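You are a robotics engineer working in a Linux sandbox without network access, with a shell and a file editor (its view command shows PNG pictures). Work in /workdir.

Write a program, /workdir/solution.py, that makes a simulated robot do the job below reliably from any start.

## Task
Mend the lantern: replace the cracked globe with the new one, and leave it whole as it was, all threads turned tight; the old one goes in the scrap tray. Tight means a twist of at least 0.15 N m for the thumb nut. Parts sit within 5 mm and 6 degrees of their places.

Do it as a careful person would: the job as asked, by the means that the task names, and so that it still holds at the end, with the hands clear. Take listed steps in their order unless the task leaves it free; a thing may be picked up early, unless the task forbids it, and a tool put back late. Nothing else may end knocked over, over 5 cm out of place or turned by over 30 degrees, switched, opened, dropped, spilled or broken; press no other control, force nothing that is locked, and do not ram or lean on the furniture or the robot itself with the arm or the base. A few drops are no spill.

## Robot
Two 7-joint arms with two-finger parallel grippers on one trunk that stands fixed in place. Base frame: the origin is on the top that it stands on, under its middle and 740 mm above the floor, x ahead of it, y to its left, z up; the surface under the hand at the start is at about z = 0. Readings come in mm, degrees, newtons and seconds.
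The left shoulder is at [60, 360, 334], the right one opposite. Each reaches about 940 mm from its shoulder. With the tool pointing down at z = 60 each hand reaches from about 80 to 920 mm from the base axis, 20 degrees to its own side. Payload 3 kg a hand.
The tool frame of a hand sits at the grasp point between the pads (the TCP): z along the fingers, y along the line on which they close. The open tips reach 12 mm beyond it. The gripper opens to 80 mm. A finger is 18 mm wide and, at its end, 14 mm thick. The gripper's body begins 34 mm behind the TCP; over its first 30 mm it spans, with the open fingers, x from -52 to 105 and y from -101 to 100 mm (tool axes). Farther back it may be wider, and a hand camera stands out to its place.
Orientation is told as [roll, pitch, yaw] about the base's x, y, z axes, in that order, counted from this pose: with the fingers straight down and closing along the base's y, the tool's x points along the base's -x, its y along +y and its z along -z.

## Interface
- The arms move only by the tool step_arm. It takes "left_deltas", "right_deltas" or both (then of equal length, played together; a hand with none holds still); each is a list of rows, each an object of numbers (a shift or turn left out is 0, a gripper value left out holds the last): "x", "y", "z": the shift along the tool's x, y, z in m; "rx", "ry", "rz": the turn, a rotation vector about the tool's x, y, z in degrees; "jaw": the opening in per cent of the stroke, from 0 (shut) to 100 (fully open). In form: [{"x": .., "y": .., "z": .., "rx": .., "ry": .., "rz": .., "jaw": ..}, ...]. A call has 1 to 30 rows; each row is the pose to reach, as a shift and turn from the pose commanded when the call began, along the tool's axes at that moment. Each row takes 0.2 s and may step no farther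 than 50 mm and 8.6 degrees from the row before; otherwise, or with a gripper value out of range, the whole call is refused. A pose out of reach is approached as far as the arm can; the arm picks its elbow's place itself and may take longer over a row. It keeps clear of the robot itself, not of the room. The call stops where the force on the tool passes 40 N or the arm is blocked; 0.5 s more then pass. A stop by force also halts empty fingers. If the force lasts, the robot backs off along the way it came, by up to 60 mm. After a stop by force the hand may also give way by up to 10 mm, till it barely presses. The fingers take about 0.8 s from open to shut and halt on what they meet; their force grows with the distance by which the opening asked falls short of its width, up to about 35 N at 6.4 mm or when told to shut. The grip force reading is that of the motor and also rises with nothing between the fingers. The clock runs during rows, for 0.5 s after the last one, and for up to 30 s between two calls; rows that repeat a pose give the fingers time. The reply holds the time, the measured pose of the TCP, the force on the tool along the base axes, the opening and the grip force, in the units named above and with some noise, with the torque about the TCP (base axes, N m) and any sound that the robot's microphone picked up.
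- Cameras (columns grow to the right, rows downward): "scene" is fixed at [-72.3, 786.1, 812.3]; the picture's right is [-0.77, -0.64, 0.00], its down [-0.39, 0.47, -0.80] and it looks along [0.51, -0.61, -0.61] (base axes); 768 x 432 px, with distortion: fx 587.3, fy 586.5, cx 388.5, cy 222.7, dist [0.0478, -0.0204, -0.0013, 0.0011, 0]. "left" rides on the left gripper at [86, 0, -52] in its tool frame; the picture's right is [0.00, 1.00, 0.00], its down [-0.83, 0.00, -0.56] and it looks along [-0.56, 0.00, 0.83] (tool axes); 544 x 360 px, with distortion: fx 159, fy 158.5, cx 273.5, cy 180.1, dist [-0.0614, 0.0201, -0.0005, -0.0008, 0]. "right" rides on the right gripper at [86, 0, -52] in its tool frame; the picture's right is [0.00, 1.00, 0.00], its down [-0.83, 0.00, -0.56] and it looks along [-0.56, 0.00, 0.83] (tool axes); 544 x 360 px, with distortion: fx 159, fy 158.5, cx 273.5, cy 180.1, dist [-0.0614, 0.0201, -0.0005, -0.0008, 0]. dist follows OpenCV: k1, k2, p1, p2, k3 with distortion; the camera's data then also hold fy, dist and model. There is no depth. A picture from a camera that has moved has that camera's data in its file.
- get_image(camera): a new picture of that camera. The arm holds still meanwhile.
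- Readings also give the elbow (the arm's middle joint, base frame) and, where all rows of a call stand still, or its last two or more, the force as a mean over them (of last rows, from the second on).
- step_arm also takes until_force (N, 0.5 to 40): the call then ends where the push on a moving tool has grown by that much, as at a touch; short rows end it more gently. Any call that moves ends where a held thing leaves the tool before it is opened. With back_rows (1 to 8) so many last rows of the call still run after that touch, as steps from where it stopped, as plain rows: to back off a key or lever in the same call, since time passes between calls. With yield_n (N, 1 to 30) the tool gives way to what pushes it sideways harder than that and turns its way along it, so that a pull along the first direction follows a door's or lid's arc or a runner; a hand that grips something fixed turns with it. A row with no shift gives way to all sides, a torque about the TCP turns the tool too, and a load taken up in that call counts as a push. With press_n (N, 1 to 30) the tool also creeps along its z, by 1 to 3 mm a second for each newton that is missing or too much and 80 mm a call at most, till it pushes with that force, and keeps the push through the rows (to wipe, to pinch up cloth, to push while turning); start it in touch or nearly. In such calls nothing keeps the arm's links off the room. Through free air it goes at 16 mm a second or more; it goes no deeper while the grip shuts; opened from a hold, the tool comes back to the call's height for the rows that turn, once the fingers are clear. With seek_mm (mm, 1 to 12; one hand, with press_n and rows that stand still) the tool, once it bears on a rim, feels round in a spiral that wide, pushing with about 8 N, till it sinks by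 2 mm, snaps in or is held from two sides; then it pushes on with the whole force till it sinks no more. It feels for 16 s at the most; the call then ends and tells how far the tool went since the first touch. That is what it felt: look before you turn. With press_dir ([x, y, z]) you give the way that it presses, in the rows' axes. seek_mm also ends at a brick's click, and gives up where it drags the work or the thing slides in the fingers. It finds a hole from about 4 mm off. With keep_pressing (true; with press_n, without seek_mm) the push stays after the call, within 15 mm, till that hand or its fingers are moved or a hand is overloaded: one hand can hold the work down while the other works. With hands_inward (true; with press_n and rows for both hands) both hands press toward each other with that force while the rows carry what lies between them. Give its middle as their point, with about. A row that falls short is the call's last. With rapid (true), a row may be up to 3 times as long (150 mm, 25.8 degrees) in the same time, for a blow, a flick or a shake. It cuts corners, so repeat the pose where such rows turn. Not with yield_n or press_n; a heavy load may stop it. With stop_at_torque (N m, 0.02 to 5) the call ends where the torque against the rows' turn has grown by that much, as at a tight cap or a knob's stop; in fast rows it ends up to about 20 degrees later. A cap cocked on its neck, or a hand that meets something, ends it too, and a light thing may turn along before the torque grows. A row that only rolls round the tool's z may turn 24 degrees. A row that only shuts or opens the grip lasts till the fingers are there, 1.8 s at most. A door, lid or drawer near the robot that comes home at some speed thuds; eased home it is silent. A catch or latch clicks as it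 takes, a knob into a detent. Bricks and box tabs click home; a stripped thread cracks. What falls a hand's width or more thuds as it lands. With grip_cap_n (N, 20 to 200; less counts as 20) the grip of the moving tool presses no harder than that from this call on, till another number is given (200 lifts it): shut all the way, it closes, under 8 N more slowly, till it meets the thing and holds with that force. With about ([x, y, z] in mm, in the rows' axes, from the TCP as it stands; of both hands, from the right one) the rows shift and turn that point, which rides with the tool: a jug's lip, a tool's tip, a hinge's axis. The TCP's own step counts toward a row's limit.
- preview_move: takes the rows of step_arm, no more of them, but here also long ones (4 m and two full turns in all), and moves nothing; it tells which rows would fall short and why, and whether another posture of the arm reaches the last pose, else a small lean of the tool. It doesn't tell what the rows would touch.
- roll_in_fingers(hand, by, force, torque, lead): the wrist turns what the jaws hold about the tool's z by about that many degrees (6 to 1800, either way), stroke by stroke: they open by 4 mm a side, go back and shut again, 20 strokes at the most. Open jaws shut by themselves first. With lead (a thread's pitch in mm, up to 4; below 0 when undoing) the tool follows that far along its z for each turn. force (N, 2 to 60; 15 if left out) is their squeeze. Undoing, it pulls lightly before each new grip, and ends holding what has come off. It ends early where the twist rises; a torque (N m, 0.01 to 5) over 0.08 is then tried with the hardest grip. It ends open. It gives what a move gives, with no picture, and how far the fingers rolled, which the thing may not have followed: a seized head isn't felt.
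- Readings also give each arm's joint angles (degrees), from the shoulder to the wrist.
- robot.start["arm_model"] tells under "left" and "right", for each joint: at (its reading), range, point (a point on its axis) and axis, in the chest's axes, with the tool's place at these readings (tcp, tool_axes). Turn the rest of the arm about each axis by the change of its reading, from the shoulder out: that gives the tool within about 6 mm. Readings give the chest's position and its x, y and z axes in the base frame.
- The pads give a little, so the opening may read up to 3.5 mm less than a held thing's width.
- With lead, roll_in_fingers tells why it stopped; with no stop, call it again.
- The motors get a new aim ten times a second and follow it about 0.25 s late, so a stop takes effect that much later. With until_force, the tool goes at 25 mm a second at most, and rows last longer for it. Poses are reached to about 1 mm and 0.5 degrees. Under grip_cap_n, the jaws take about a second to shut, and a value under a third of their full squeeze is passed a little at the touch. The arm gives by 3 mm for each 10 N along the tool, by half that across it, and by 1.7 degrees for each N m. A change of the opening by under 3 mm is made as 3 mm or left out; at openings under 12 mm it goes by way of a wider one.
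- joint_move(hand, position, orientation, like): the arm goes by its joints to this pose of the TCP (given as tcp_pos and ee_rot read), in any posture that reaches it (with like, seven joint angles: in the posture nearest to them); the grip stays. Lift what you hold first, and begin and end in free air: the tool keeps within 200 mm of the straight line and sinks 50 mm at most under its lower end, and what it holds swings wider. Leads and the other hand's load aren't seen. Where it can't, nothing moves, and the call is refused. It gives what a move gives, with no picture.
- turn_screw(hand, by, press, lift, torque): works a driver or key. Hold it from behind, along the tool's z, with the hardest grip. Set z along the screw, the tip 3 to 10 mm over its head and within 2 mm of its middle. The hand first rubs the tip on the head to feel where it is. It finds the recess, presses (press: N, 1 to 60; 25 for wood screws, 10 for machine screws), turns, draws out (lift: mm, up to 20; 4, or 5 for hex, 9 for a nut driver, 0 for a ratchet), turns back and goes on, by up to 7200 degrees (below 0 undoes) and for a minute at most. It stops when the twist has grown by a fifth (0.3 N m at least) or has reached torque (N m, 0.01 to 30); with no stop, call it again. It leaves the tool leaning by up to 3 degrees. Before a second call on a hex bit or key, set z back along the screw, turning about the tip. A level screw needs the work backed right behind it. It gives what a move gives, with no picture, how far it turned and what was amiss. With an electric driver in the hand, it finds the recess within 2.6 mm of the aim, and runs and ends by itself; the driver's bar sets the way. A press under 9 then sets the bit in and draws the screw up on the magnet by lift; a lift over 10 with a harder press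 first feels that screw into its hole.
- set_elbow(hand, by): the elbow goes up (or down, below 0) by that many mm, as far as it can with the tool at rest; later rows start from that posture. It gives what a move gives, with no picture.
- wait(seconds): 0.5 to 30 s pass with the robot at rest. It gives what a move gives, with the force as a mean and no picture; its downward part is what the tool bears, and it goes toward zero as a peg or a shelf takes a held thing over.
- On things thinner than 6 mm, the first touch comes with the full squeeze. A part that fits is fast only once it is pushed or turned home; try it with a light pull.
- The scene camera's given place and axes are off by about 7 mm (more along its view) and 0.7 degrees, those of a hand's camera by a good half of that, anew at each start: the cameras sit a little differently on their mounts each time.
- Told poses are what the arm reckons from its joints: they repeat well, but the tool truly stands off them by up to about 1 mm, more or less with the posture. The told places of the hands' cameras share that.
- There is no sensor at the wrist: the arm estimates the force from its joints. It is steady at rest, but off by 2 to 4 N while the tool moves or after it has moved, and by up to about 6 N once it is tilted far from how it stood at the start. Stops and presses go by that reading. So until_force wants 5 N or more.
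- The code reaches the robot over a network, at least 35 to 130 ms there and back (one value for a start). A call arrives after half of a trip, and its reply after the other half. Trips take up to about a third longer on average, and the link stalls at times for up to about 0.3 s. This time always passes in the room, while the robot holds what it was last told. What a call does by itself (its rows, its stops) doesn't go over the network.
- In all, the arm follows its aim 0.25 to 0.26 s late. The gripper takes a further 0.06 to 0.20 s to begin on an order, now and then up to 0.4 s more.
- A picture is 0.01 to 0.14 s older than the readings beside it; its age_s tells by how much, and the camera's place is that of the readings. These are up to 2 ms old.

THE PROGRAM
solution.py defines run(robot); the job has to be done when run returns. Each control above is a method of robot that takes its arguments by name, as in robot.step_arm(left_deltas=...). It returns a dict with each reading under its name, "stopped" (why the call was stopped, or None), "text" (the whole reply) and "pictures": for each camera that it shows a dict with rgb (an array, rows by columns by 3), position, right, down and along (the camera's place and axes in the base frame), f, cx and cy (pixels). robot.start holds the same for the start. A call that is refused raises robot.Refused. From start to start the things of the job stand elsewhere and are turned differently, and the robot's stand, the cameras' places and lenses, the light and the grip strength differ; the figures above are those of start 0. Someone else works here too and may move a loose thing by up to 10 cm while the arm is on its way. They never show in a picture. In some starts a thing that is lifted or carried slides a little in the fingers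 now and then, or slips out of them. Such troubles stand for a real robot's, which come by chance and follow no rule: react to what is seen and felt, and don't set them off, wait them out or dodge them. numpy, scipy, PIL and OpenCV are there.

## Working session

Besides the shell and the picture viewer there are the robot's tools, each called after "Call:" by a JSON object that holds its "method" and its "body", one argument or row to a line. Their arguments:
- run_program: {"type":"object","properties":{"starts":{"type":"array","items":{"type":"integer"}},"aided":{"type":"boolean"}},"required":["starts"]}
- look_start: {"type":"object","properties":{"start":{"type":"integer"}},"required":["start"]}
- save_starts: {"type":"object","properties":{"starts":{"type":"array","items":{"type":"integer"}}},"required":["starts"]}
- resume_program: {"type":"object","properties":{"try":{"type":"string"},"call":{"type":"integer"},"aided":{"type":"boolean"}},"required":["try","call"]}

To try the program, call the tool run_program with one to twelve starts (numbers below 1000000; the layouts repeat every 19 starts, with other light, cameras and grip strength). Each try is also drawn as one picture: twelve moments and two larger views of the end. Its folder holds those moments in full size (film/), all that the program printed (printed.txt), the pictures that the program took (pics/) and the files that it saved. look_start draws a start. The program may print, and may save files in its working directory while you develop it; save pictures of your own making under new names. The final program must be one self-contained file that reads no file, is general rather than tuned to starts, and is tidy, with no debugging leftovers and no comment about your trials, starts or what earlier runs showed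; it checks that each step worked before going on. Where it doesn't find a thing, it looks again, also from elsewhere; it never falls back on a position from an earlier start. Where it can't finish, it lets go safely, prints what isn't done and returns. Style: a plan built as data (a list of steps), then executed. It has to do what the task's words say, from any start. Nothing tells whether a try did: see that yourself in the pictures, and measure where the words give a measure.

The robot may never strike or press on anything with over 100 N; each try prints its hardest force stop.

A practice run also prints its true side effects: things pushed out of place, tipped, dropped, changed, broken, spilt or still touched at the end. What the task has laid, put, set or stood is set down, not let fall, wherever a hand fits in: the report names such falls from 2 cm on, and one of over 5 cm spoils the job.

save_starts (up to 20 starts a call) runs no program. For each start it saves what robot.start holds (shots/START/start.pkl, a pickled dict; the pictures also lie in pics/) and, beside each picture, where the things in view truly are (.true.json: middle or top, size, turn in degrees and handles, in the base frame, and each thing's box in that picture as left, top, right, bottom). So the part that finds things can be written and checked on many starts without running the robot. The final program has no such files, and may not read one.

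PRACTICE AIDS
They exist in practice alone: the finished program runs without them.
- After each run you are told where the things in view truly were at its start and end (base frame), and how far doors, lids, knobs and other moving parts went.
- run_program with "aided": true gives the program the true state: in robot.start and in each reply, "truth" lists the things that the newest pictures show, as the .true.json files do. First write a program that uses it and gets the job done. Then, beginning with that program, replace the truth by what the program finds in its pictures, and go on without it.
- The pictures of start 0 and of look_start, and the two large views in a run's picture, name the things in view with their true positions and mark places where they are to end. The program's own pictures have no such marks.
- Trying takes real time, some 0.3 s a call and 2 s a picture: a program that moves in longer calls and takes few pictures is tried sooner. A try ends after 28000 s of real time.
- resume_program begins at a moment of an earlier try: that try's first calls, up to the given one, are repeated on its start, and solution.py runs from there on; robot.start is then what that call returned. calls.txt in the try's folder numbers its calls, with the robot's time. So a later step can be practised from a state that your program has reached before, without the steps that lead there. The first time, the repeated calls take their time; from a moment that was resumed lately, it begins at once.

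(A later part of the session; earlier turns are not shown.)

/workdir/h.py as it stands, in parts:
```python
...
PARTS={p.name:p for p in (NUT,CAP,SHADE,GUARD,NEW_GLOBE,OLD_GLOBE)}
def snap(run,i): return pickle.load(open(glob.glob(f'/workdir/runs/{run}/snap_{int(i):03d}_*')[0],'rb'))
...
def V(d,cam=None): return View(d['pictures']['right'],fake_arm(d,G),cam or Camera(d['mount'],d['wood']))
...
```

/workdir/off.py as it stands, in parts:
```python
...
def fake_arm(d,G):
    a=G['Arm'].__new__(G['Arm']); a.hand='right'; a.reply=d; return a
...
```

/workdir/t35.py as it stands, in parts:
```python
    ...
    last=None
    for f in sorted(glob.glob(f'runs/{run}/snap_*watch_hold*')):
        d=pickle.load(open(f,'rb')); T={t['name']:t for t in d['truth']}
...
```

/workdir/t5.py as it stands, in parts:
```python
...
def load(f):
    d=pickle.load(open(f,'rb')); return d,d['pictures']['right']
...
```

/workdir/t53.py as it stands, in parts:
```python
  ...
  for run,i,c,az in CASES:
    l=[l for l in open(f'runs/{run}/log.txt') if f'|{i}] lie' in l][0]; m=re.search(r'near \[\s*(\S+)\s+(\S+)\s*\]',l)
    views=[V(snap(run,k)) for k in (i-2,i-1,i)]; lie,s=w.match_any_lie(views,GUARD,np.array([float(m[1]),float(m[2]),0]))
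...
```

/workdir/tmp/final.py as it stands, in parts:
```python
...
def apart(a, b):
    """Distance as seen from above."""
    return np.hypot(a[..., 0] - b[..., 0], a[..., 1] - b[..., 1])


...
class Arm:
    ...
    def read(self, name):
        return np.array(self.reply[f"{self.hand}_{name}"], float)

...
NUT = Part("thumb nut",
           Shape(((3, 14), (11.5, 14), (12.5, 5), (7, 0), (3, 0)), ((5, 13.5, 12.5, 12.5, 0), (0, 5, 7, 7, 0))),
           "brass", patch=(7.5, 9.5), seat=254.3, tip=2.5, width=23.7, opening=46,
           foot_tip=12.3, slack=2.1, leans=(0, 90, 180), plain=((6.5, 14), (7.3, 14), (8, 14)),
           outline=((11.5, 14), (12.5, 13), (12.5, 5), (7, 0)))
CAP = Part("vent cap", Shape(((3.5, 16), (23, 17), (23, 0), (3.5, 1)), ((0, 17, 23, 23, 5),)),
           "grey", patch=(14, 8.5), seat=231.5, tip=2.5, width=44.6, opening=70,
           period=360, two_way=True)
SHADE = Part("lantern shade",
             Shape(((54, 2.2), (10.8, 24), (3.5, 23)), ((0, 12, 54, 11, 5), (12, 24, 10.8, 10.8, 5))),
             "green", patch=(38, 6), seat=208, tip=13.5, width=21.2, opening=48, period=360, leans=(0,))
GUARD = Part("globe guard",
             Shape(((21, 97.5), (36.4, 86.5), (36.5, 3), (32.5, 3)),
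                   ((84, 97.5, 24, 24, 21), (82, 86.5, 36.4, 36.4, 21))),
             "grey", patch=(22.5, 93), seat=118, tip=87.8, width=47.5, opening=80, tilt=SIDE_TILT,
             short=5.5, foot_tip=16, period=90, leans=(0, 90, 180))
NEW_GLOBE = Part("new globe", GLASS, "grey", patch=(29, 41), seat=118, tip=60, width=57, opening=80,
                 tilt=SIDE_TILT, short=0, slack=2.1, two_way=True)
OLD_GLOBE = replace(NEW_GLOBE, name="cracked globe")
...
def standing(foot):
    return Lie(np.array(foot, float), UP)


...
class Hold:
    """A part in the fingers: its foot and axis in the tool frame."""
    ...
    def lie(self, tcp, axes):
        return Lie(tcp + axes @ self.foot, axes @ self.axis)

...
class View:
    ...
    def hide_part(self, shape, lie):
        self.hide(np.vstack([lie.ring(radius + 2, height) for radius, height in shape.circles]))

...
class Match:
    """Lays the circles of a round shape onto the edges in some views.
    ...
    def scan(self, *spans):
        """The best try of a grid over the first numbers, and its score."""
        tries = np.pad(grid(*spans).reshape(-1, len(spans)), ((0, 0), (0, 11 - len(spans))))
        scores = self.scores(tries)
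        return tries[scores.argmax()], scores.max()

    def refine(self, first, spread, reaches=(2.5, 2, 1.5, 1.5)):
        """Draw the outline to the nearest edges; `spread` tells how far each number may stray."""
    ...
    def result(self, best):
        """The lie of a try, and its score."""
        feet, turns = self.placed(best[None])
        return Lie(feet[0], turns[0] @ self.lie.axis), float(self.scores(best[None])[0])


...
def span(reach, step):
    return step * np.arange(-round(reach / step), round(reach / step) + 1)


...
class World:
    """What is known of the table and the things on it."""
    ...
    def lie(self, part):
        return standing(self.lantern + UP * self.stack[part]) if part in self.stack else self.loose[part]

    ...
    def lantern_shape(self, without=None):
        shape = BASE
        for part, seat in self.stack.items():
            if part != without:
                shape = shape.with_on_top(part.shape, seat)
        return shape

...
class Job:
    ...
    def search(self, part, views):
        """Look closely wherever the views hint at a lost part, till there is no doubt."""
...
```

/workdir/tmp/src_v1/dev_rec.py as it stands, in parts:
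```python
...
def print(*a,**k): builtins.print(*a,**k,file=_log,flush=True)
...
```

```bash
cd /workdir; cat src/g_job.py
```

```text
# ---------------------------------------------------------------- the job

IDLE_POSTURE = np.array([42.0, 0, -95, 105, 0, 75, 0])   # the left arm, out of the way
LOOKOUTS = np.array([[350, -60, 480, 180, 25], [330, -270, 430, 190, 25], [620, -330, 430, 260, 25],
                     [600, -10, 430, 100, 25], [320, 150, 430, 170, 25]], float)
LOOKOUT_SHIFTS = [[0, 0, 0, 0, 0], [-30, 30, 0, 15, 0], [10, -40, 0, -15, 0]]
# Stations of a close look at a spot: distance, turn, tilt.
ROUND_THE_LANTERN = [(330, 0, 0), (290, 90, 0), (330, 180, 0)]
ROUND_A_PART = [np.array([(distance, k * turn, tilt) for k in range(3)], float)
                for distance, turn, tilt in ((80, 90, 0), (90, 45, 25), (120, 30, 45), (150, 90, 0), (170, 20, 60),
                                             (110, 10, -20), (140, 10, 35), (240, 20, 0))]
FEELING_ROUND = [np.zeros(3)] + [radius * heading(first + angle) for radius, first in ((1.25, 45), (2.5, 0))
                                 for angle in (0, 180, 90, 270)]
TIGHT = 0.25   # N m; the task asks for 0.15 at least
TRIES = 10


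class Job:
    def __init__(self, robot):
        self.robot = robot
        self.arm = Arm(robot, "right")
        self.camera = Camera(np.zeros(6))
        self.world = World()
        self.routes = Routes(self.arm.chain, self.world)
        self.shifts = cycle(LOOKOUT_SHIFTS)
        self.hold = None
        # How far a part is turned from how it sat on the lantern; while it is held, less the hand's azimuth.
        self.turns = dict.fromkeys(self.world.stack, 0.0)

    # The steps of the plan.

    def make_room(self):
        Arm(self.robot, "left").swing_to(IDLE_POSTURE)

    def look_round(self):
        """Find everything afresh."""
        world, shift = self.world, next(self.shifts)
        views = [self.look_from(pose + shift) for pose in LOOKOUTS]
        world.find_lantern(views)
        world.find_tray(views)
        if not self.camera.mount.any():
            world.map_table(views)
            self.calibrate(views)
            world.find_tray(views)
            world.map_table(views)
        for view in views:
            world.note_missing(view)
            view.hide_part(world.lantern_shape(), standing(world.lantern))
        for part in list(world.lost):
            self.search(part, views)
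        if not world.background:
            for view in views:
                view.hide_part(NEW_GLOBE.shape, world.lie(NEW_GLOBE))
            world.background = views

    def set_aside(self, part):
        self.bring(part, partial(self.routes.parking, part))

    def scrap(self, part):
        world = self.world
        if not world.in_tray(world.lie(part).at(part.shape.height / 2)):
            self.bring(part, lambda: [world.tray + UP * TRAY_FLOOR])

    def fit(self, part):
        self.bring(part, lambda: [self.world.lantern + UP * part.seat])

    def tighten(self, part):
        world = self.world
        if part not in world.stack:
            self.fit(part)
        self.glance()
        self.reach(self.routes.fetch(part, world.lie(part), [world.lie(part).foot]))
        tight = self.roll("torque asked for", by=1800, lead=1.0, torque=TIGHT)
        self.back_off(part)
        views = self.look_over(world.lantern, ROUND_THE_LANTERN)
        if not (self.find_on_lantern(part, views, NUT_HOME, within=1.5) and tight):
            self.fit(part)
            raise Trouble("it did not run down tight")

    def look_it_over(self):
        self.look_round()
        self.scrap(OLD_GLOBE)
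        self.rise()

    # Looking.

    def look(self):
        return View(self.robot.get_image(camera=self.arm.hand)["pictures"][self.arm.hand], self.arm, self.camera)

    def look_from(self, pose):
        self.travel(self.routes.posture(pose, self.arm.joints))
        return self.look()

    def look_over(self, spot, *circuits):
        """Views of a spot from the first of the circuits that has room."""
        for stations in circuits:
            route = self.routes.circuit(spot, stations)
            if route.room > GOOD_ROOM:
                self.travel(route.posture)
                views = []
                for pose in route.way[1:-1]:
                    self.arm.move(pose, step=40, opening=80)
                    views.append(self.look())
                return views
        raise Trouble("there is no room for a close look")

    def calibrate(self, views):
        """Find the camera's true place on the hand: all views then agree on where the lantern stands."""
        world = self.world
        match = Match(views + self.look_over(world.lantern, ROUND_THE_LANTERN), world.lantern_shape(),
                      standing(world.lantern))
        spread, reaches = [5, 5, 0, 0, 0, 4, 4, 6, 0.5, 0.5, 0.5], (12, 10, 8, 8, 6, 6, 4, 4, 3, 3, 2, 1.5, 1.5)
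        tries = np.array([match.refine(depth * np.eye(11)[7], spread, reaches) for depth in (-5, 0, 5)])
        best = tries[match.scores(tries).argmax()]
        lie, score = match.result(best)
        if score < SURE:
            raise Trouble("the views of the lantern do not agree")
        world.lantern, self.camera.mount = lie.foot, best[5:]

    def glance(self):
        self.check(self.look_from(LOOKOUTS[0]))

    def check(self, view):
        gone = self.world.note_missing(view)
        if gone:
            raise Trouble(f"the {gone[0]} is not where it was")

    def search(self, part, views):
        """Look closely wherever the views hint at a lost part, till there is no doubt."""
        world, last = self.world, self.world.lost[part]
        spots = world.likely_spots(views, part)
        if last is not None:
            spots.insert(0 if apart(last, world.lantern) < 80 else 2, world.lantern)
        found = []
        for spot in spots:
            with suppress(Trouble):
                if spot is world.lantern:
                    return self.find_on_lantern(part, self.look_over(spot, ROUND_THE_LANTERN), part.seat)
                found.append(self.inspect(part, spot))
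            if best_of(found)[1] > BEYOND_DOUBT:
                break
        self.note(part, *best_of(found))

    def inspect(self, part, spot):
        """How the part lies about a spot, if it is there, and the score."""
        circuits = [stations + [part.shape.height, 0, 0] for stations in ROUND_A_PART]
        return self.world.match_any_lie(self.look_over(spot, *circuits), part, spot)

    def note(self, part, lie, score):
        if score < SURE:
            if part in self.world.loose:
                self.world.lose(part, self.world.lie(part).foot)
            raise Trouble(f"the {part.name} is not in sight")
        self.world.place(part, lie)

    def find_on_lantern(self, part, views, expected, within=3.5):
        """Find a part on the rod. Returns whether it sits at the expected height."""
        world = self.world
        world.place(part, standing(world.lantern + UP * expected))
        try:
            world.follow_lantern(views)
            height, score = world.match_on_rod(views, part, expected)
        finally:
            world.lose(part, world.lantern)
        if score < SURE:
            raise Trouble(f"the {part.name} is not on the lantern")
        there = abs(height - expected) < within
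        world.place(part, standing(world.lantern + UP * (expected if there else height)))
        return there

    def find_again(self, part):
        """Correct a part's place by one close view. Returns how far its middle is from where it was thought."""
        world, lie, middle = self.world, self.world.lie(part), part.shape.height / 2
        if part in world.stack:
            self.find_on_lantern(part, [self.look()], lie.foot[2])
        else:
            self.note(part, *world.match_lie([self.look()], part, lie.at(part.patch[1]), [lie.axis]))
        return world.lie(part).at(middle) - lie.at(middle)

    def watch_hold(self):
        """See whether the part has slid down in the fingers. Returns the view."""
        arm, part, view = self.arm, self.hold.part, self.look()
        if arm.width < 8:
            raise Slipped("it is no longer in the fingers")
        match = Match([view], part.shape, self.hold.lie(arm.tcp, arm.axes), upright_basis(UP))
        tries = np.array([match.refine(-slide * np.eye(11)[0], [0.5, 0.7, 0.7], (2, 1.5)) for slide in range(0, 11, 2)])
        scores = match.scores(tries)
        if scores.max() > scores[0] + 0.17:
            self.hold = Hold.of(part, match.result(tries[scores.argmax()])[0], arm.tcp, arm.axes)
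        view.hide_part(part.shape, self.hold.lie(arm.tcp, arm.axes))
        return view

    # Handling.

    def rise(self):
        if self.arm.tcp[2] < TRAVEL_HEIGHT - 5:
            self.arm.move(at_height(self.arm.pose, TRAVEL_HEIGHT), step=45)

    def travel(self, posture):
        self.rise()
        if np.abs(posture - self.arm.joints).max() > 1:
            self.arm.swing_to(posture)

    def bring(self, part, goals, may_clear=True):
        """Take a part to one of its goals. One that is tipped or hemmed in is first stood on a free spot."""
        world, routes = self.world, self.routes
        self.glance()
        for _ in range(6):
            lie = world.lie(part)
            usual = routes.fetch(part, lie, goals(), self.turn_home(part)) if lie.lean < 10 else Route()
            rescue = Route() if usual.room > GOOD_ROOM or on_lantern(lie.foot) else routes.rescue(part, lie)
            neighbour = may_clear and max(usual.room, rescue.room) < 0 and world.neighbour(part)
            if neighbour:
                self.bring(neighbour, partial(routes.parking, neighbour, lie.foot), may_clear=False)
            elif rescue.room > usual.room + GOOD_ROOM:
                self.take(rescue, 8, part.opening - 3)
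                self.note(part, *self.inspect(part, self.put([rescue.goal])))
            else:
                self.take(usual, part.width - 3.5, part.width + 3.5)
                return self.confirm(part, self.put(goals()))
        raise Trouble(f"the {part.name} does not stand")

    def confirm(self, part, goal):
        if not on_lantern(goal):
            self.note(part, *self.world.match_lie([self.look()], part, goal, [UP]))
        elif not self.find_on_lantern(part, [self.look()], part.seat, within=4.2):
            raise Trouble(f"the {part.name} does not sit down")

    def turn_home(self, part, azimuth=0.0):
        return -self.turns[part] - azimuth if part in self.turns else None

    def reach(self, route):
        """Bring the open fingers round a part, by where a close view shows it."""
        if route.room < LEAST_ROOM:
            raise Trouble("there is no room for the arm")
        arm, world, part = self.arm, self.world, route.hold.part
        grasp = route.way[2]
        self.routes.failed.append(grasp)
        self.travel(route.posture)
        self.check(self.look())
        for back, allowed in ((BACK_OFF, 15), (40, 4)):
            before = world.lie(part)
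            arm.move(drawn_back(grasp, back), step=40, opening=part.opening)
            shift = self.find_again(part)
            if np.linalg.norm(shift) > allowed:
                raise Trouble(f"the {part.name} has moved")
            swing = wrap(bearing(world.lie(part).axis) - bearing(before.axis)) * before.on_side
            middle = before.at(part.shape.height / 2)
            grasp = make_pose(middle + shift + turned(grasp[:3] - middle, swing), grasp[3] + swing, grasp[4])
        if not arm.try_move(grasp, step=5, until_force=8):
            arm.settle(grasp)
        if np.linalg.norm(arm.tcp - grasp[:3]) > 3:
            raise Trouble(f"something is in the way to the {part.name}")

    def roll(self, outcome, **turning):
        """Turn the nut in the fingers until the arm reports the outcome."""
        for _ in range(6):
            stopped = self.arm.call("roll_in_fingers", hand=self.arm.hand, force=30, **turning)
            if stopped:
                return outcome in stopped
        return False

    def unscrew(self):
        """Free the nut. One that only rests on the rod's tip lifts off without turning."""
        arm, start = self.arm, self.arm.pose
        if self.world.stack[NUT] > NUT.seat - 1.5:
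            arm.jaws(0)
            if not arm.try_move(raised(start, 8), step=2, until_force=6):
                return
            arm.move(start)
        if not self.roll("come off", by=-1800, lead=-1.0):
            raise Trouble("the thumb nut does not come off")

    def take(self, route, narrowest, widest):
        self.reach(route)
        arm, world, part = self.arm, self.world, route.hold.part
        if part == NUT and part in world.stack:
            self.unscrew()
        arm.jaws(0)
        if not narrowest < arm.width < widest:
            arm.jaws(part.opening)
            world.lose(part, world.lie(part).foot)
            raise Trouble(f"the fingers did not close on the {part.name}")
        self.hold = route.hold
        self.routes.failed.clear()
        world.drop(part)
        if part in self.turns:
            self.turns[part] -= arm.pose[3]

    def put(self, goals):
        """Carry what is held to the best of the goals, set it down and back off. Returns that goal."""
        arm, world, part = self.arm, self.world, self.hold.part
        start, lie = arm.pose, self.hold.lie(arm.tcp, arm.axes)
        route = self.routes.carry(self.hold, arm.joints, start, goals, self.turn_home(part, start[3]))
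        if route.room < LEAST_ROOM or on_lantern(lie.foot) and arm.try_move(route.way[0], step=5, until_force=12):
            self.lay_down()
            raise Trouble(f"the {part.name} cannot be taken away")
        arm.move(*route.way[:4])
        view, goal, azimuth = self.watch_hold(), route.goal, route.way[4, 3]
        if on_lantern(goal) or world.in_tray(goal):
            self.check(view)
        if on_lantern(goal):
            self.slide_on(view, azimuth)
        else:
            self.set_down(goal, azimuth)
        self.release(goal)
        self.back_off(part)
        return goal

    def press_down(self, goal, azimuth, slack):
        """Lower the part, slowly at the end, until it bears. Returns whether it is within `slack` of its goal."""
        arm, down = self.arm, self.hold.down_on(goal, azimuth)
        if on_lantern(goal):
            arm.settle(at_height(down, arm.tcp[2]))
        for force in (6, 9):
            caught = arm.tcp[2] > down[2] + 7 and arm.try_move(raised(down, 5), step=5, until_force=force)
            if not (caught or arm.try_move(raised(down, -10), step=2, until_force=force)):
                raise Trouble(f"there is nothing under the {self.hold.part.name}")
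            if arm.tcp[2] < down[2] + (slack if force > 6 else 2):
                return True
        return False

    def set_down(self, goal, azimuth):
        if not self.press_down(goal, azimuth, 14):
            self.world.avoided.append(goal)
            raise Trouble(f"something is in the way under the {self.hold.part.name}")

    def slide_on(self, view, azimuth):
        """Lower the part onto the lantern; where it catches, look again and try a little to the side."""
        world, part = self.world, self.hold.part
        for offset in FEELING_ROUND:
            with suppress(Trouble):
                world.follow_lantern([view])
            if self.press_down(world.lantern + UP * part.seat + offset, azimuth, part.slack):
                return
            self.arm.move(raised(self.arm.pose, 8))
            view = self.watch_hold()
        raise Trouble(f"the {part.name} does not go on")

    def lay_down(self):
        """Lower what is held onto whatever is under it, and let it go."""
        self.arm.try_move(at_height(self.arm.pose, 0), step=5, until_force=6)
        self.release(self.arm.tcp)

    def release(self, spot):
        part, self.hold = self.hold.part, None
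        self.world.lose(part, spot)
        if part in self.turns:
            self.turns[part] += self.arm.pose[3]
        self.arm.jaws(part.opening)

    def back_off(self, part):
        self.arm.move(drawn_back(self.arm.pose, BACK_OFF), step=20, opening=part.opening)

    # When things go wrong.

    def free_hand(self):
        """Set aside what is held, and go up."""
        if self.hold:
            self.put(self.routes.parking(self.hold.part))
        self.rise()
        self.arm.jaws(80)

    def note_slip(self):
        if self.hold:
            self.release(self.arm.tcp)
            self.arm.call("wait", seconds=3)

    def attempt(self, action, *parts):
        """Do one step; after any trouble, take stock and try again."""
        for count in range(TRIES):
            try:
                try:
                    if count:
                        self.free_hand()
                        self.look_round()
                    action(self, *parts)
                    return True
                except Slipped:
                    self.note_slip()
                    raise
            except Trouble as trouble:
                print(f"  trouble: {trouble}")
        return False

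    def let_go(self):
        """Leave the hand empty and clear, as gently as can be."""
        with suppress(Trouble):
            self.free_hand()
        with suppress(Trouble):
            if self.hold:
                self.lay_down()
            self.rise()


PLAN = [
    ("move the left arm out of the way", Job.make_room),
    ("find the lantern, the new globe and the scrap tray", Job.look_round),
    ("unscrew the thumb nut and set it aside", Job.set_aside, NUT),
    ("lift off the vent cap", Job.set_aside, CAP),
    ("lift off the shade", Job.set_aside, SHADE),
    ("lift off the globe guard", Job.set_aside, GUARD),
    ("put the cracked globe into the scrap tray", Job.scrap, OLD_GLOBE),
    ("fit the new globe", Job.fit, NEW_GLOBE),
    ("put the globe guard back", Job.fit, GUARD),
    ("put the shade back", Job.fit, SHADE),
    ("put the vent cap back", Job.fit, CAP),
    ("set the thumb nut on its thread", Job.fit, NUT),
    ("turn the thumb nut tight", Job.tighten, NUT),
    ("look the work over", Job.look_it_over),
]


def run(robot):
    job = Job(robot)
    for index, (title, *step) in enumerate(PLAN):
        print(title)
        if not job.attempt(*step):
            job.let_go()
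            print("Not done:", "; ".join(title for title, *_ in PLAN[index:]))
            return
    print("The lantern is mended.")
```

```bash
cd /workdir; cat src/dev_log.py src/dev_rec.py; cat h.py; cat lg.sh; cat show.py; cat ed.py; cat src/x_flip2.py
```

```text
# ---- development logging
np.set_printoptions(precision=1,suppress=True,linewidth=200)
import time as _time
_R=None
def _true(part):
    t=_R.truth.get(part.name)
    return '' if t is None else f"true c={t['centre']} tilt {t['tilt']} yaw {t['yaw']}"
def _wrap(cls,name,after):
    f=getattr(cls,name)
    def g(self,*a,**k):
        r=f(self,*a,**k); after(self,r,*a,**k); return r
    setattr(cls,name,g)
def _tagged(self):
    st=[]; f=sys._getframe(1)
    while f and len(st)<2:
        if f.f_code.co_name not in('look_from','<listcomp>','g','<lambda>'): st.append(f.f_code.co_name)
        f=f.f_back
    _R.tag='-'.join(st[::-1]); _R.extra=dict(mount=self.camera.mount,wood=self.camera.wood,lantern=self.world.lantern,hold=self.hold and (self.hold.part.name,self.hold.foot,self.hold.axis)); return _look(self)
_look=Job.look; Job.look=_tagged
_wrap(World,'match_lie',lambda s,r,v,p,near,ax: print(f"   [{_R.calls}|{_R.n-1}] lie {p.name} near {near[:2]} c={r[0].at(p.shape.height/2)} lean {r[0].lean:.0f} az {bearing(r[0].axis):.0f} score {r[1]:.2f}",_true(p)))
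_wrap(World,'match_on_rod',lambda s,r,v,p,e: print(f"   [{_R.calls}|{_R.n-1}] rod {p.name} {s.lantern[:2]} h {r[0]:.1f} score {r[1]:.2f}",_true(p)))
_wrap(World,'note_lantern',lambda s,r,f,sc: (sc<0.45 or apart(f,s.lantern)>0.6) and print(f"   lantern seen {f[:2]} {sc:.2f}"))
_wrap(World,'note_missing',lambda s,r,v: r and print(f"   [{_R.calls}|{_R.n-1}] missing",r))
_wrap(World,'likely_spots',lambda s,r,v,p: print("   spots",p.name,[x[:2].tolist() for x in r],_true(p)))
_wrap(Job,'calibrate',lambda s,r,v: print("   mount",s.camera.mount,s.world.lantern,_true(NUT)))
_wrap(Job,'press_down',lambda s,r,g,a,sl: print(f"   [{_R.calls}] down {g} {r} high {s.arm.tcp[2]-s.hold.down_on(g,a)[2]:.1f} F {s.arm.read('ft_force')}"))
_wrap(Routes,'carry',lambda s,r,*a: print(f"   [{_R.calls}] carry to {r.goal} room {r.room:.2f} az {r.way[0,3]:.0f}->{r.way[4,3]:.0f} tilt {r.way[0,4]:.0f}->{r.way[4,4]:.0f} level {r.hold.level:.0f}"))
_reach=Job.reach
def _reach2(self,route):
    if route.way is not None: print(f"   [{_R.calls}] reach {route.way[2]} room {route.room:.2f} q {route.posture.round()}")
    return _reach(self,route)
Job.reach=_reach2
_watch=Job.watch_hold
def _watch2(self):
    h=self.hold; v=_watch(self); p=h.part; t=_R.truth.get(p.name); c=self.hold.lie(self.arm.tcp,self.arm.axes).at(p.shape.height/2)
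    if self.hold is not h: print(f"   [{_R.calls}|{_R.n-1}] SLID",self.hold.foot-h.foot,f"level {self.hold.level:.0f}")
    if t is not None and (np.abs(c-t['centre']).max()>2.5 or t['tilt']>2): print(f"   [{_R.calls}|{_R.n-1}] hold off",c-t['centre'],'tilt',t['tilt'])
    return v
Job.watch_hold=_watch2
_run=run
def run(robot):
    global _R
    _R=Recorder(robot); t=_time.process_time()
    try: _run(_R)
    except Exception:
        import traceback; print(traceback.format_exc()); raise
    print('clock',_R.last['clock'],'cpu',round(_time.process_time()-t))
    L=open('log.txt').read(); builtins.print(L.count('trouble'),'troubles',L.count('slipped'),'slips',[l.strip()[:60] for l in L.split('\n') if 'Not done' in l or 'mended' in l or 'GAVE' in l])
# ---- development recorder
import pickle, sys, builtins
_log=open('log.txt','w')
def print(*a,**k): builtins.print(*a,**k,file=_log,flush=True)
class Recorder:
    def __init__(s, robot):
        s._r=robot; s.start=robot.start; s.Refused=robot.Refused; s.last=robot.start; s.n=0; s.tag=''; s.extra={}; s.truth={}; s.calls=0
        s._note(robot.start)
    def _note(s,rep):
        for t in rep.get('truth') or []: s.truth[t['name']]=t
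    def __getattr__(s,name):
        def f(**kw):
            rep=getattr(s._r,name)(**kw); s._note(rep); s.calls+=1
            if name=='get_image':
                d={k:v for k,v in s.last.items() if k not in('pictures','truth','arm_model')}; d.update(rep); d['tag']=s.tag; d['call']=s.calls; d.update(getattr(s,'extra',{}))
                pickle.dump(d,open(f'snap_{s.n:03d}_{s.tag.replace(" ","-")}.pkl','wb')); s.n+=1
            else:
                s.last=rep
                tail=[l for l in rep['text'].split('chest axes')[1].split('\n')[1:] if l and 'head pan' not in l]
                snd=[l for l in rep['text'].split('\n') if 'sound' in l or 'hear' in l]
                if (tail or snd or rep['stopped']) and not (name=='step_arm' and not snd and 'as much as was asked' in (rep['stopped'] or '')):
                    print(f"      [{s.calls}] t={rep['clock']} {name} p={rep['right_tcp_pos']} F={rep['right_ft_force']} M={rep['right_moment']} w={rep['right_gripper_width']}", [t[:130] for t in dict.fromkeys(tail+snd)])
            return rep
        return f
from off import *
import cv2,time,json
G=build('a_head','b_arm','c_parts','e_view','f_world','d_plan','g_job'); globals().update({k:v for k,v in G.items() if not k.startswith('__')})
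PARTS={p.name:p for p in (NUT,CAP,SHADE,GUARD,NEW_GLOBE,OLD_GLOBE)}
def snap(run,i): return pickle.load(open(glob.glob(f'/workdir/runs/{run}/snap_{int(i):03d}_*')[0],'rb'))
def cam_of(run):
    d=pickle.load(open(sorted(glob.glob(f'/workdir/runs/{run}/snap_*'))[-1],'rb')); return Camera(d['mount'],d['wood'])
def V(d,cam=None): return View(d['pictures']['right'],fake_arm(d,G),cam or Camera(d['mount'],d['wood']))
R14=[f'014_start{s}' for s in (101,102,103,104,105,106,108,109,111,112)]
R15=[f'015_start{s}' for s in (102,103,104,105,106,109,111,112)]
def tagged(run,pat): return [pickle.load(open(f,'rb')) for f in sorted(glob.glob(f'/workdir/runs/{run}/snap_*{pat}*'))]
#!/bin/sh
# lg.sh run from-pattern count
sed -n "/$2/,\$p" runs/$1/log.txt | grep -v "roll_in_fingers\|lantern seen" | sed 's/ q \[.*//; s/ F=.*w=/ w=/; s/ F \[.*//; s/  */ /g; s/\.0\b//g; s/; the commanded pose.*//; s/thumb nut/nut/g; s/globe guard/guard/g; s/lantern shade/shade/g; s/vent cap/cap/g; s/ yaw [-0-9.]*//' | cut -c1-${4:-150} | head -$3
"""show.py cols scale run:idx[:l,t,r,b] ..."""
from off import *
import cv2
cols,sc=int(sys.argv[1]),float(sys.argv[2]); ims=[]
for a in sys.argv[3:]:
    run,idx,*c=a.split(':')
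    for i in idx.split(','):
        d=pickle.load(open(glob.glob(f'/workdir/runs/{run}/snap_{int(i):03d}_*')[0],'rb')); im=d['pictures']['right']['rgb']
        if c: l,t,r,b=map(int,c[0].split(',')); im=im[t:b,l:r]
        im=cv2.resize(im,None,fx=sc,fy=sc,interpolation=cv2.INTER_CUBIC); cv2.putText(im,f"{run[4:]} {i} {d['tag']}",(3,14),0,0.45,(255,0,255),1); ims.append(im)
sheet(ims,cols)
def edit(p,*pairs):
    p='/workdir/src/'+p+'.py'; s=open(p).read()
    for a,b in pairs:
        if isinstance(a,tuple):
            i=s.index(a[0]); j=s.index(a[1],i) if a[1] else len(s); s=s[:i]+b+s[j:]
        else:
            assert s.count(a)==1,(p,a,s.count(a)); s=s.replace(a,b)
    open(p,'w').write(s)

_landing=Hold.__dict__['landing']
def _forced(self):
    t=-29. if not self.part.tilt else -22.
    lie=self.lie(np.zeros(3),tool_axes(0,t)); return (35.,t,-lie.lowest(self.part.shape)+lie.foot[2])
def _tumble(job,part,n):
    w,R=job.world,job.routes
    for _ in range(n):
        lie=w.lie(part)
        if lie.lean>170: return
        Hold.landing=property(_forced)
        try:
            goals=R.spots(part,200)[:2]
            r=R.fetch(part,lie,goals,None,AZIMUTHS if lie.lean<10 else np.array([bearing(lie.axis)]),part.tilt or 50.)
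            if r.room<0.1: print('   cannot tumble'); return
            job.take(r,8,part.opening-3); g=job.put([r.goal])
        finally: Hold.landing=_landing
        job.note(part,*job.inspect(part,g))
def _exp(robot):
    global TRIES
    job=Job(robot)
    for title,*step in PLAN:
        part={'fit the new globe':NEW_GLOBE,'put the globe guard back':GUARD}.get(title)
        if part:
            TRIES=1; print('TUMBLE',part.name); ok=job.attempt(_tumble,part,1+(part is GUARD)); TRIES=4
            if not ok: job.attempt(lambda j:(j.free_hand(),j.look_round()))
        TRIES=5; print(title)
        if not job.attempt(*step): print('GAVE UP'); job.let_go(); return
    print('mended')
_run=_exp
```

```bash
cd /workdir; grep -n -E "lantern seen|rod |trouble|^[a-z]" runs/023_start211/log.txt | head -90
```

```text
1:move the left arm out of the way
2:find the lantern, the new globe and the scrap tray
6:unscrew the thumb nut and set it aside
8:   [33|13] rod thumb nut [294.  213.4] h 248.2 score 0.50 true c=[295.0, 213.0, 255.0] tilt 0 yaw -104.0
9:   [35|14] rod thumb nut [294.  213.5] h 248.2 score 0.49 true c=[295.0, 213.0, 255.0] tilt 0 yaw -104.0
16:lift off the vent cap
18:   [59|19] rod vent cap [294.1 213.4] h 231.3 score 0.47 true c=[295.0, 213.0, 240.0] tilt 0 yaw -104.0
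19:   [61|20] rod vent cap [294.  213.3] h 231.3 score 0.49 true c=[295.0, 213.0, 240.0] tilt 0 yaw -104.0
23:lift off the shade
25:   [82|25] rod lantern shade [294.1 213.4] h 207.8 score 0.70 true c=[295.0, 213.0, 220.0] tilt 0 yaw -104.0
26:   [84|26] rod lantern shade [294.2 213.2] h 207.8 score 0.67 true c=[295.0, 213.0, 220.0] tilt 0 yaw -104.0
30:lift off the globe guard
32:   lantern seen [293.9 213.2] 0.35
33:   [105|31] rod globe guard [294.1 213.2] h 117.7 score 0.50 true c=[295.0, 213.0, 167.0] tilt 0 yaw -104.0
34:  trouble: the lantern is not in sight
36:   lantern seen [294.  213.3] 0.37
37:   [126|40] rod globe guard [293.9 213.3] h 117.9 score 0.59 true c=[295.0, 213.0, 167.0] tilt 0 yaw -104.0
39:   lantern seen [293.7 213.7] 0.35
40:   [133|43] rod globe guard [293.8 213.5] h 118.0 score 0.57 true c=[295.0, 213.0, 167.0] tilt 0 yaw -104.0
41:  trouble: the lantern is not in sight
43:   lantern seen [294.3 213.4] 0.37
44:   [154|52] rod globe guard [294.  213.5] h 118.0 score 0.58 true c=[295.0, 213.0, 167.0] tilt 0 yaw -104.0
46:   lantern seen [293.7 213.6] 0.35
47:   [161|55] rod globe guard [293.9 213.5] h 117.7 score 0.48 true c=[295.0, 213.0, 167.0] tilt 0 yaw -104.0
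48:   lantern seen [300.6 220.5] 0.30
49:   [163|56] rod globe guard [300.6 220.5] h 117.9 score 0.21 true c=[295.0, 213.0, 167.0] tilt 0 yaw -104.0
50:  trouble: the globe guard is not on the lantern
52:   lantern seen [294.  213.2] 0.38
53:   [182|64] rod globe guard [294.  213.3] h 117.7 score 0.61 true c=[295.0, 213.0, 167.0] tilt 0 yaw -104.0
55:   lantern seen [293.7 214.1] 0.35
56:   [189|67] rod globe guard [293.9 213.6] h 118.0 score 0.60 true c=[295.0, 213.0, 167.0] tilt 0 yaw -104.0
57:   lantern seen [294.2 213. ] 0.30
58:   [191|68] rod globe guard [294.  213.3] h 118.2 score 0.50 true c=[295.0, 213.0, 167.0] tilt 0 yaw -104.0
62:put the cracked globe into the scrap tray
64:   [213|73] rod cracked globe [294.  213.4] h 117.6 score 0.44 true c=[295.0, 214.0, 159.0] tilt 0 yaw -104.0
65:   [215|74] rod cracked globe [294.  213.2] h 117.6 score 0.41 true c=[295.0, 214.0, 159.0] tilt 0 yaw -104.0
78:fit the new globe
82:  trouble: the fingers did not close on the new globe
97:   [346|108] rod new globe [293.8 213. ] h 117.8 score 0.47 true c=[294.0, 213.0, 159.0] tilt 0 yaw 136.0
107:  trouble: the globe guard is not in sight
111:put the globe guard back
123:   lantern seen [293.5 213.3] 0.40
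124:   [444|136] rod globe guard [293.7 213.2] h 118.3 score 0.58 true c=[294.0, 214.0, 167.0] tilt 0 yaw -131.0
125:put the shade back
130:   lantern seen [289.1 214. ] 0.45
134:   lantern seen [293.8 213.5] 0.45
136:   [483|144] rod lantern shade [293.7 213.3] h 207.8 score 0.67 true c=[294.0, 213.0, 220.0] tilt 0 yaw -103.0
137:put the vent cap back
143:   [509|150] rod vent cap [293.8 213.1] h 231.2 score 0.48 true c=[295.0, 213.0, 240.0] tilt 0 yaw -103.0
144:set the thumb nut on its thread
150:   [531|156] rod thumb nut [293.8 213.1] h 254.2 score 0.58 true c=[295.0, 213.0, 261.0] tilt 0 yaw -45.0
151:turn the thumb nut tight
153:   [538|159] rod thumb nut [294.  213.2] h 254.2 score 0.56 true c=[295.0, 213.0, 261.0] tilt 0 yaw -45.0
154:   [540|160] rod thumb nut [294.  213.2] h 254.2 score 0.57 true c=[295.0, 213.0, 261.0] tilt 0 yaw -45.0
158:   [557|163] rod thumb nut [294.  213.2] h 248.2 score 0.57 true c=[295.0, 213.0, 255.0] tilt 0 yaw -85.0
159:look the work over
160:mended
161:clock 1330.8 cpu 197
```

```bash
cd /workdir; ls runs/023_start211 | grep snap | sed -n '31,34p;138,146p'; sed -n 125,137p runs/023_start211/log.txt | cut -c1-220; python3 show.py 3 1 023_start211:31,32,56,141,142,143
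```

```text
snap_030__reach2-reach.pkl
snap_031_reach-find_again.pkl
snap_032_reach-find_again.pkl
snap_033_attempt-look_round.pkl
snap_137_bring-glance.pkl
snap_138__reach2-reach.pkl
snap_139_reach-find_again.pkl
snap_140_reach-find_again.pkl
snap_141__watch2-watch_hold.pkl
snap_142__watch2-watch_hold.pkl
snap_143__watch2-watch_hold.pkl
snap_144_bring-confirm.pkl
snap_145_bring-glance.pkl
put the shade back
   [447] reach [599.6 -95.2  25.5 285.    0. ] room 1.00 q [ 27.   7.  -1.  99.   0.  73. -79.]
   [451|139] lie lantern shade near [599.6 -95.2] c=[599.  -95.1  12. ] lean 0 az 0 score 0.72 true c=[600.0, -95.0, 12.0] tilt 0 yaw -164.0
   [453|140] lie lantern shade near [599.  -95.1] c=[599.2 -95.   12.1] lean 0 az 0 score 0.72 true c=[600.0, -95.0, 12.0] tilt 0 yaw -164.0
   [459] carry to [293.7 213.2 208. ] room 1.00 az -75->-15 tilt 0->0 level 0
   lantern seen [289.1 214. ] 0.45
   [467] down [289.1 214.  208. ] False high 42.1 F [-0.5  1.4  1.2]
   [474] down [290.1 215.  208. ] False high 41.6 F [-0.1  0.5  1.7]
   [476|143] hold off [-1.  -0.3 -0.6] tilt 6
   lantern seen [293.8 213.5] 0.45
   [480] down [292.9 212.6 208. ] True high -1.1 F [2.6 1.  1.8]
   [483|144] rod lantern shade [293.7 213.3] h 207.8 score 0.67 true c=[294.0, 213.0, 220.0] tilt 0 yaw -103.0
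put the vent cap back
```

View /workdir/tmp/m.png

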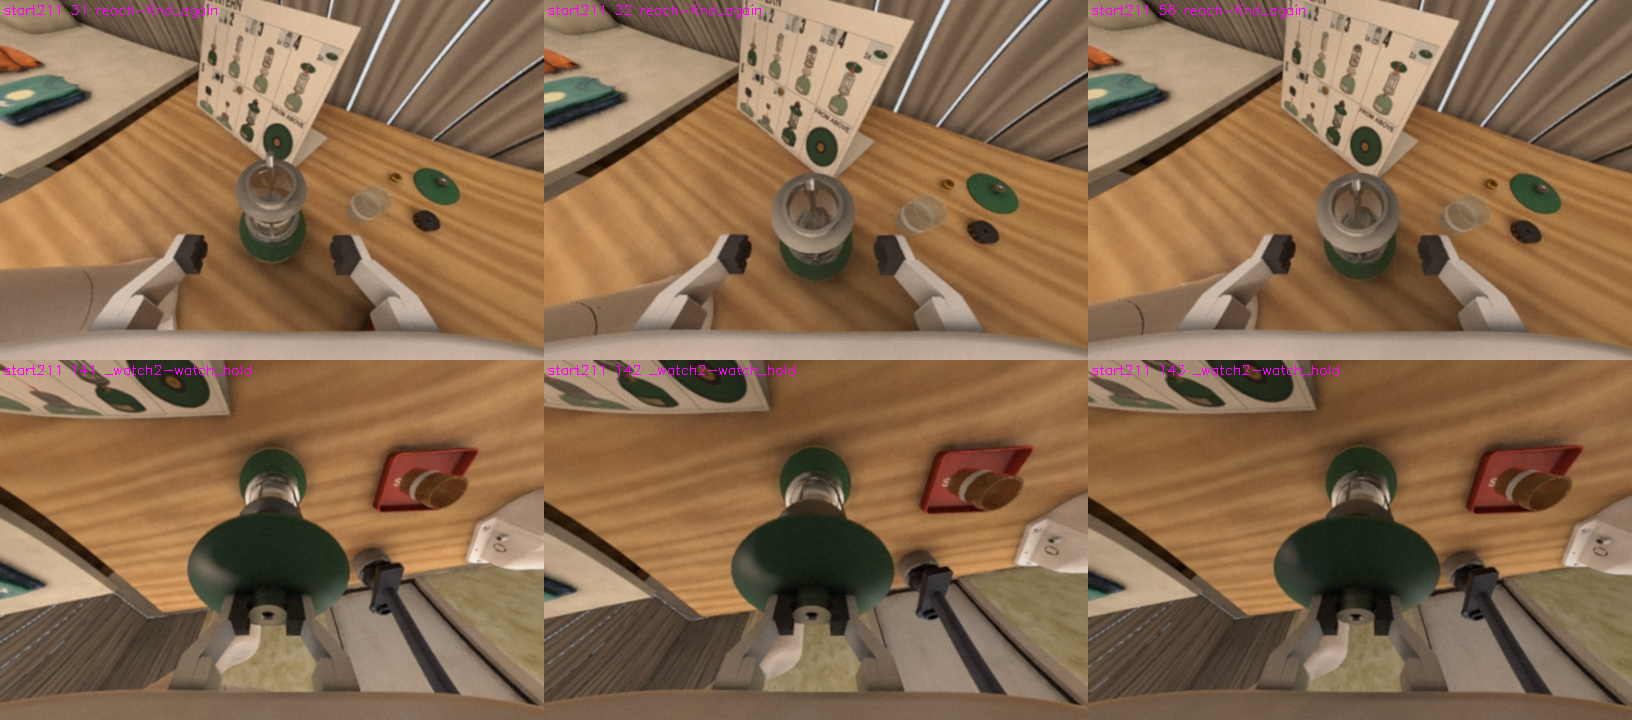

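```bash
cd /workdir; grep -n -A12 "def match_lantern" tmp/good_017.py; grep -n -A16 "def slide_on" tmp/good_017.py;  grep -n -A20 "    def put" tmp/good_017.py; cat off.py
```

```text
759:    def match_lantern(self, views, near, reach, step):
760-        match = Match(views, self.lantern_shape(), standing(near))
761-        first, _ = match.scan(span(reach, step), span(reach, step))
762-        lie, score = match.result(match.refine(first, [step, step]))
763-        return lie.foot, score
764-
765-    def note_lantern(self, foot, score):
766-        """Take a new sighting; one that agrees with those before is averaged with them."""
767-        if score < SURE:
768-            raise Trouble("the lantern is not in sight")
769-        agrees = self.lantern is not None and apart(foot, self.lantern) < 3
770-        self.lantern = self.lantern + 0.4 * (foot - self.lantern) if agrees else foot
771-
1360:    def slide_on(self, goal, azimuth):
1361-        """Lower the part onto the lantern; where it catches, try again a little to the side."""
1362-        for offset in FEELING_ROUND:
1363-            if self.press_down(goal + offset, azimuth, self.hold.part.slack):
1364-                return
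1365-            self.arm.move(raised(self.arm.pose, 8))
1366-            self.watch_hold()
1367-        raise Trouble(f"the {self.hold.part.name} does not go on")
1368-
1369-    def lay_down(self):
1370-        """Lower what is held onto whatever is under it, and let it go."""
1371-        self.arm.try_move(at_height(self.arm.pose, 0), step=5, until_force=6)
1372-        self.release(self.arm.tcp)
1373-
1374-    def release(self, spot):
1375-        part, self.hold = self.hold.part, None
1376-        self.world.lose(part, spot)
1326:    def put(self, goals):
1327-        """Carry what is held to the best of the goals, set it down and back off. Returns that goal."""
1328-        arm, world, part = self.arm, self.world, self.hold.part
1329-        start, lie = arm.pose, self.hold.lie(arm.tcp, arm.axes)
1330-        route = self.routes.carry(self.hold, arm.joints, start, goals, self.turn_home(part, start[3]))
1331-        if route.room < LEAST_ROOM or on_lantern(lie.foot) and arm.try_move(route.way[0], step=5, until_force=12):
1332-            self.lay_down()
1333-            raise Trouble(f"the {part.name} cannot be taken away")
1334-        arm.move(*route.way[:4])
1335-        view, goal, azimuth = self.watch_hold(), route.goal, route.way[4, 3]
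1336-        if on_lantern(goal) or world.in_tray(goal):
1337-            self.check(view)
1338-        (self.slide_on if on_lantern(goal) else self.set_down)(goal, azimuth)
1339-        self.release(goal)
1340-        self.back_off(part)
1341-        return goal
1342-
1343-    def press_down(self, goal, azimuth, slack):
1344-        """Lower the part until it bears. Returns whether it is then within `slack` of its goal."""
1345-        arm, down = self.arm, self.hold.down_on(goal, azimuth)
1346-        if on_lantern(goal):
import pickle,glob,sys,os
import numpy as np
from types import SimpleNamespace as NS
np.set_printoptions(precision=2,suppress=True,linewidth=200)
def build(*names):
    src=''.join(open(f'/workdir/src/{n}.py').read() for n in names)
    import types; m=types.ModuleType('sol'); sys.modules['sol']=m; exec(compile(src,'sol','exec'),m.__dict__); return m.__dict__
def fake_arm(d,G):
    a=G['Arm'].__new__(G['Arm']); a.hand='right'; a.reply=d; return a
def snaps(run,pat): return [pickle.load(open(f,'rb')) for f in sorted(glob.glob(f'/workdir/runs/{run}/snap_*{pat}*.pkl'))]
def truth(d,n):
    for t in d['truth']:
        if t['name']==n: return t
def draw(G,view,match=None,x=None,crop=(172,90,372,310),sc=4,mask=False,txt=''):
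    import cv2
    im=view.picture['rgb'].copy()
    if mask: im=(im*(0.6+0.4*view.open[...,None])).astype(np.uint8)
    l,t,r,b=crop; im=cv2.resize(im[t:b,l:r],None,fx=sc,fy=sc,interpolation=cv2.INTER_CUBIC)
    if match is not None:
        for v,p,n in match.trace(x[None]):
            if v is view:
                for u in p[0]: cv2.circle(im,(int(round((u[0]-l+.5)*sc-.5)),int(round((u[1]-t+.5)*sc-.5))),1,(0,255,255),-1)
    cv2.putText(im,txt,(3,14),0,0.5,(255,0,255),1)
    return im
def sheet(ims,cols,out='/workdir/tmp/m.png'):
    import cv2
    h=max(i.shape[0] for i in ims); w=max(i.shape[1] for i in ims)
    W=np.zeros((h*((len(ims)+cols-1)//cols),w*cols,3),np.uint8)
    for k,i in enumerate(ims): W[(k//cols)*h:(k//cols)*h+i.shape[0],(k%cols)*w:(k%cols)*w+i.shape[1]]=i
    cv2.imwrite(out,W[...,::-1])
```

```bash
cd /workdir; cat > t55.py <<'E'
from h import *
import re,collections
ORDER=[NEW_GLOBE,GUARD,SHADE,CAP,NUT]
runs=[r for r in sorted(os.listdir('runs')) if r[:3] in('014','015','016','021','022','023') and os.path.exists(f'runs/{r}/log.txt')]
rows=[]
for run in runs:
    L=open(f'runs/{run}/log.txt').read()
    rods=re.findall(r'\|(\d+)\] rod ([a-z ]+?) \[ *([\d.]+) +([\d.]+) *\] h ([\d.]+) score ([\d.]+)',L)
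    ref=[(float(x),float(y)) for i,n,x,y,h,s in rods if n in('lantern shade','vent cap')]
    if not ref: continue
    ref=np.array(ref)
    if np.ptp(ref,axis=0).max()>1.5: print(run,'moved',np.ptp(ref,axis=0)); continue
    ref=np.append(np.median(ref,0),0)
    items=[]
    for i,n,x,y,h,s in rods:
        p=PARTS[n]; p=NEW_GLOBE if p is OLD_GLOBE else p
        items.append((int(i),'on '+p.name,ORDER[:ORDER.index(p)+1],float(h),None))
    for f in glob.glob(f'runs/{run}/snap_*watch_hold*'):
        d=pickle.load(open(f,'rb'))
        if d.get('hold') and apart(np.array(d['right_tcp_pos']),ref)<25:
            p=PARTS[d['hold'][0]]
            if p is OLD_GLOBE: continue
            items.append((int(re.search(r'snap_(\d+)',f)[1]),'held '+p.name,ORDER[:ORDER.index(p)],None,Hold(p,*d['hold'][1:])))
    for i,kind,stack,h,hold in items:
        d=snap(run,i)
        if 'look_over' in d['tag'] or 'mount' not in d: continue
        v=V(d); a=fake_arm(d,G)
        if hold: v.hide_part(hold.part.shape,hold.lie(a.tcp,a.axes))
        w=World(); w.stack={p:p.seat for p in stack}
        if NUT in stack: w.stack[NUT]=h
        res=[]
        for wo in (None,GUARD):
            m=Match([v],w.lantern_shape(without=wo),standing(ref+[0.4,-0.3,0]))
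            first,_=m.scan(span(6,1.5),span(6,1.5)); lie,sc=m.result(m.refine(first,[1.5,1.5]))
            res+= [float(apart(lie.foot,ref)),sc]
        rows.append((kind+(' (confirm)' if 'confirm' in d['tag'] else ''),run,i,*res))
pickle.dump(rows,open('tmp/t55.pkl','wb'))
by=collections.defaultdict(list)
for r in rows: by[r[0]].append(r[3:])
for k,v in sorted(by.items()):
    v=np.array(v); print(f'{k:30s} n={len(v):3d} with: err med {np.median(v[:,0]):.1f} p90 {np.percentile(v[:,0],90):.1f} max {v[:,0].max():.1f} score min {v[:,1].min():.2f} med {np.median(v[:,1]):.2f} | without: med {np.median(v[:,2]):.1f} p90 {np.percentile(v[:,2],90):.1f} max {v[:,2].max():.1f} score min {v[:,3].min():.2f} med {np.median(v[:,3]):.2f}')
E
time python3 t55.py
```

```text
014_start112 moved [0.4 2.2]
016_start3 moved [2.1 3.3]
held globe guard               n= 41 with: err med 8.4 p90 8.4 max 8.4 score min 0.00 med 0.00 | without: med 8.4 p90 8.4 max 8.4 score min 0.00 med 0.00
held lantern shade             n= 31 with: err med 0.5 p90 0.9 max 3.6 score min 0.45 med 0.49 | without: med 0.6 p90 0.8 max 4.1 score min 0.42 med 0.57
held new globe                 n= 28 with: err med 8.4 p90 8.4 max 8.4 score min 0.00 med 0.00 | without: med 8.4 p90 8.4 max 8.4 score min 0.00 med 0.00
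held thumb nut                 n= 14 with: err med 0.5 p90 0.7 max 0.8 score min 0.56 med 0.61 | without: med 0.4 p90 0.7 max 0.8 score min 0.57 med 0.61
held vent cap                  n= 29 with: err med 0.7 p90 1.0 max 1.4 score min 0.33 med 0.60 | without: med 0.6 p90 0.7 max 0.8 score min 0.37 med 0.60
on globe guard                 n= 75 with: err med 0.5 p90 1.1 max 2.0 score min 0.42 med 0.52 | without: med 0.5 p90 1.5 max 10.0 score min 0.27 med 0.38
on globe guard (confirm)       n=  9 with: err med 1.1 p90 2.1 max 4.0 score min 0.51 med 0.56 | without: med 0.6 p90 0.8 max 0.8 score min 0.40 med 0.41
on lantern shade               n= 73 with: err med 0.3 p90 0.5 max 0.7 score min 0.47 med 0.65 | without: med 0.3 p90 0.5 max 0.7 score min 0.48 med 0.67
on lantern shade (confirm)     n=  7 with: err med 0.5 p90 0.8 max 0.8 score min 0.63 med 0.67 | without: med 0.5 p90 0.7 max 0.7 score min 0.65 med 0.68
on new globe                   n= 44 with: err med 0.4 p90 0.7 max 1.3 score min 0.43 med 0.52 | without: med 0.4 p90 0.7 max 1.3 score min 0.43 med 0.52
on new globe (confirm)         n= 12 with: err med 0.8 p90 1.0 max 1.4 score min 0.53 med 0.56 | without: med 0.8 p90 1.0 max 1.4 score min 0.53 med 0.56
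on thumb nut                   n= 95 with: err med 0.3 p90 0.6 max 1.0 score min 0.60 med 0.66 | without: med 0.3 p90 0.6 max 1.0 score min 0.60 med 0.66
on thumb nut (confirm)         n=  6 with: err med 0.3 p90 0.3 max 0.4 score min 0.65 med 0.67 | without: med 0.3 p90 0.3 max 0.4 score min 0.65 med 0.67
on vent cap                    n= 65 with: err med 0.2 p90 0.5 max 0.7 score min 0.57 med 0.62 | without: med 0.2 p90 0.5 max 0.6 score min 0.59 med 0.63
on vent cap (confirm)          n=  7 with: err med 0.4 p90 0.7 max 0.7 score min 0.58 med 0.63 | without: med 0.4 p90 0.6 max 0.7 score min 0.59 med 0.63
real	0m39.347s
user	0m33.974s
sys	0m1.470s
```

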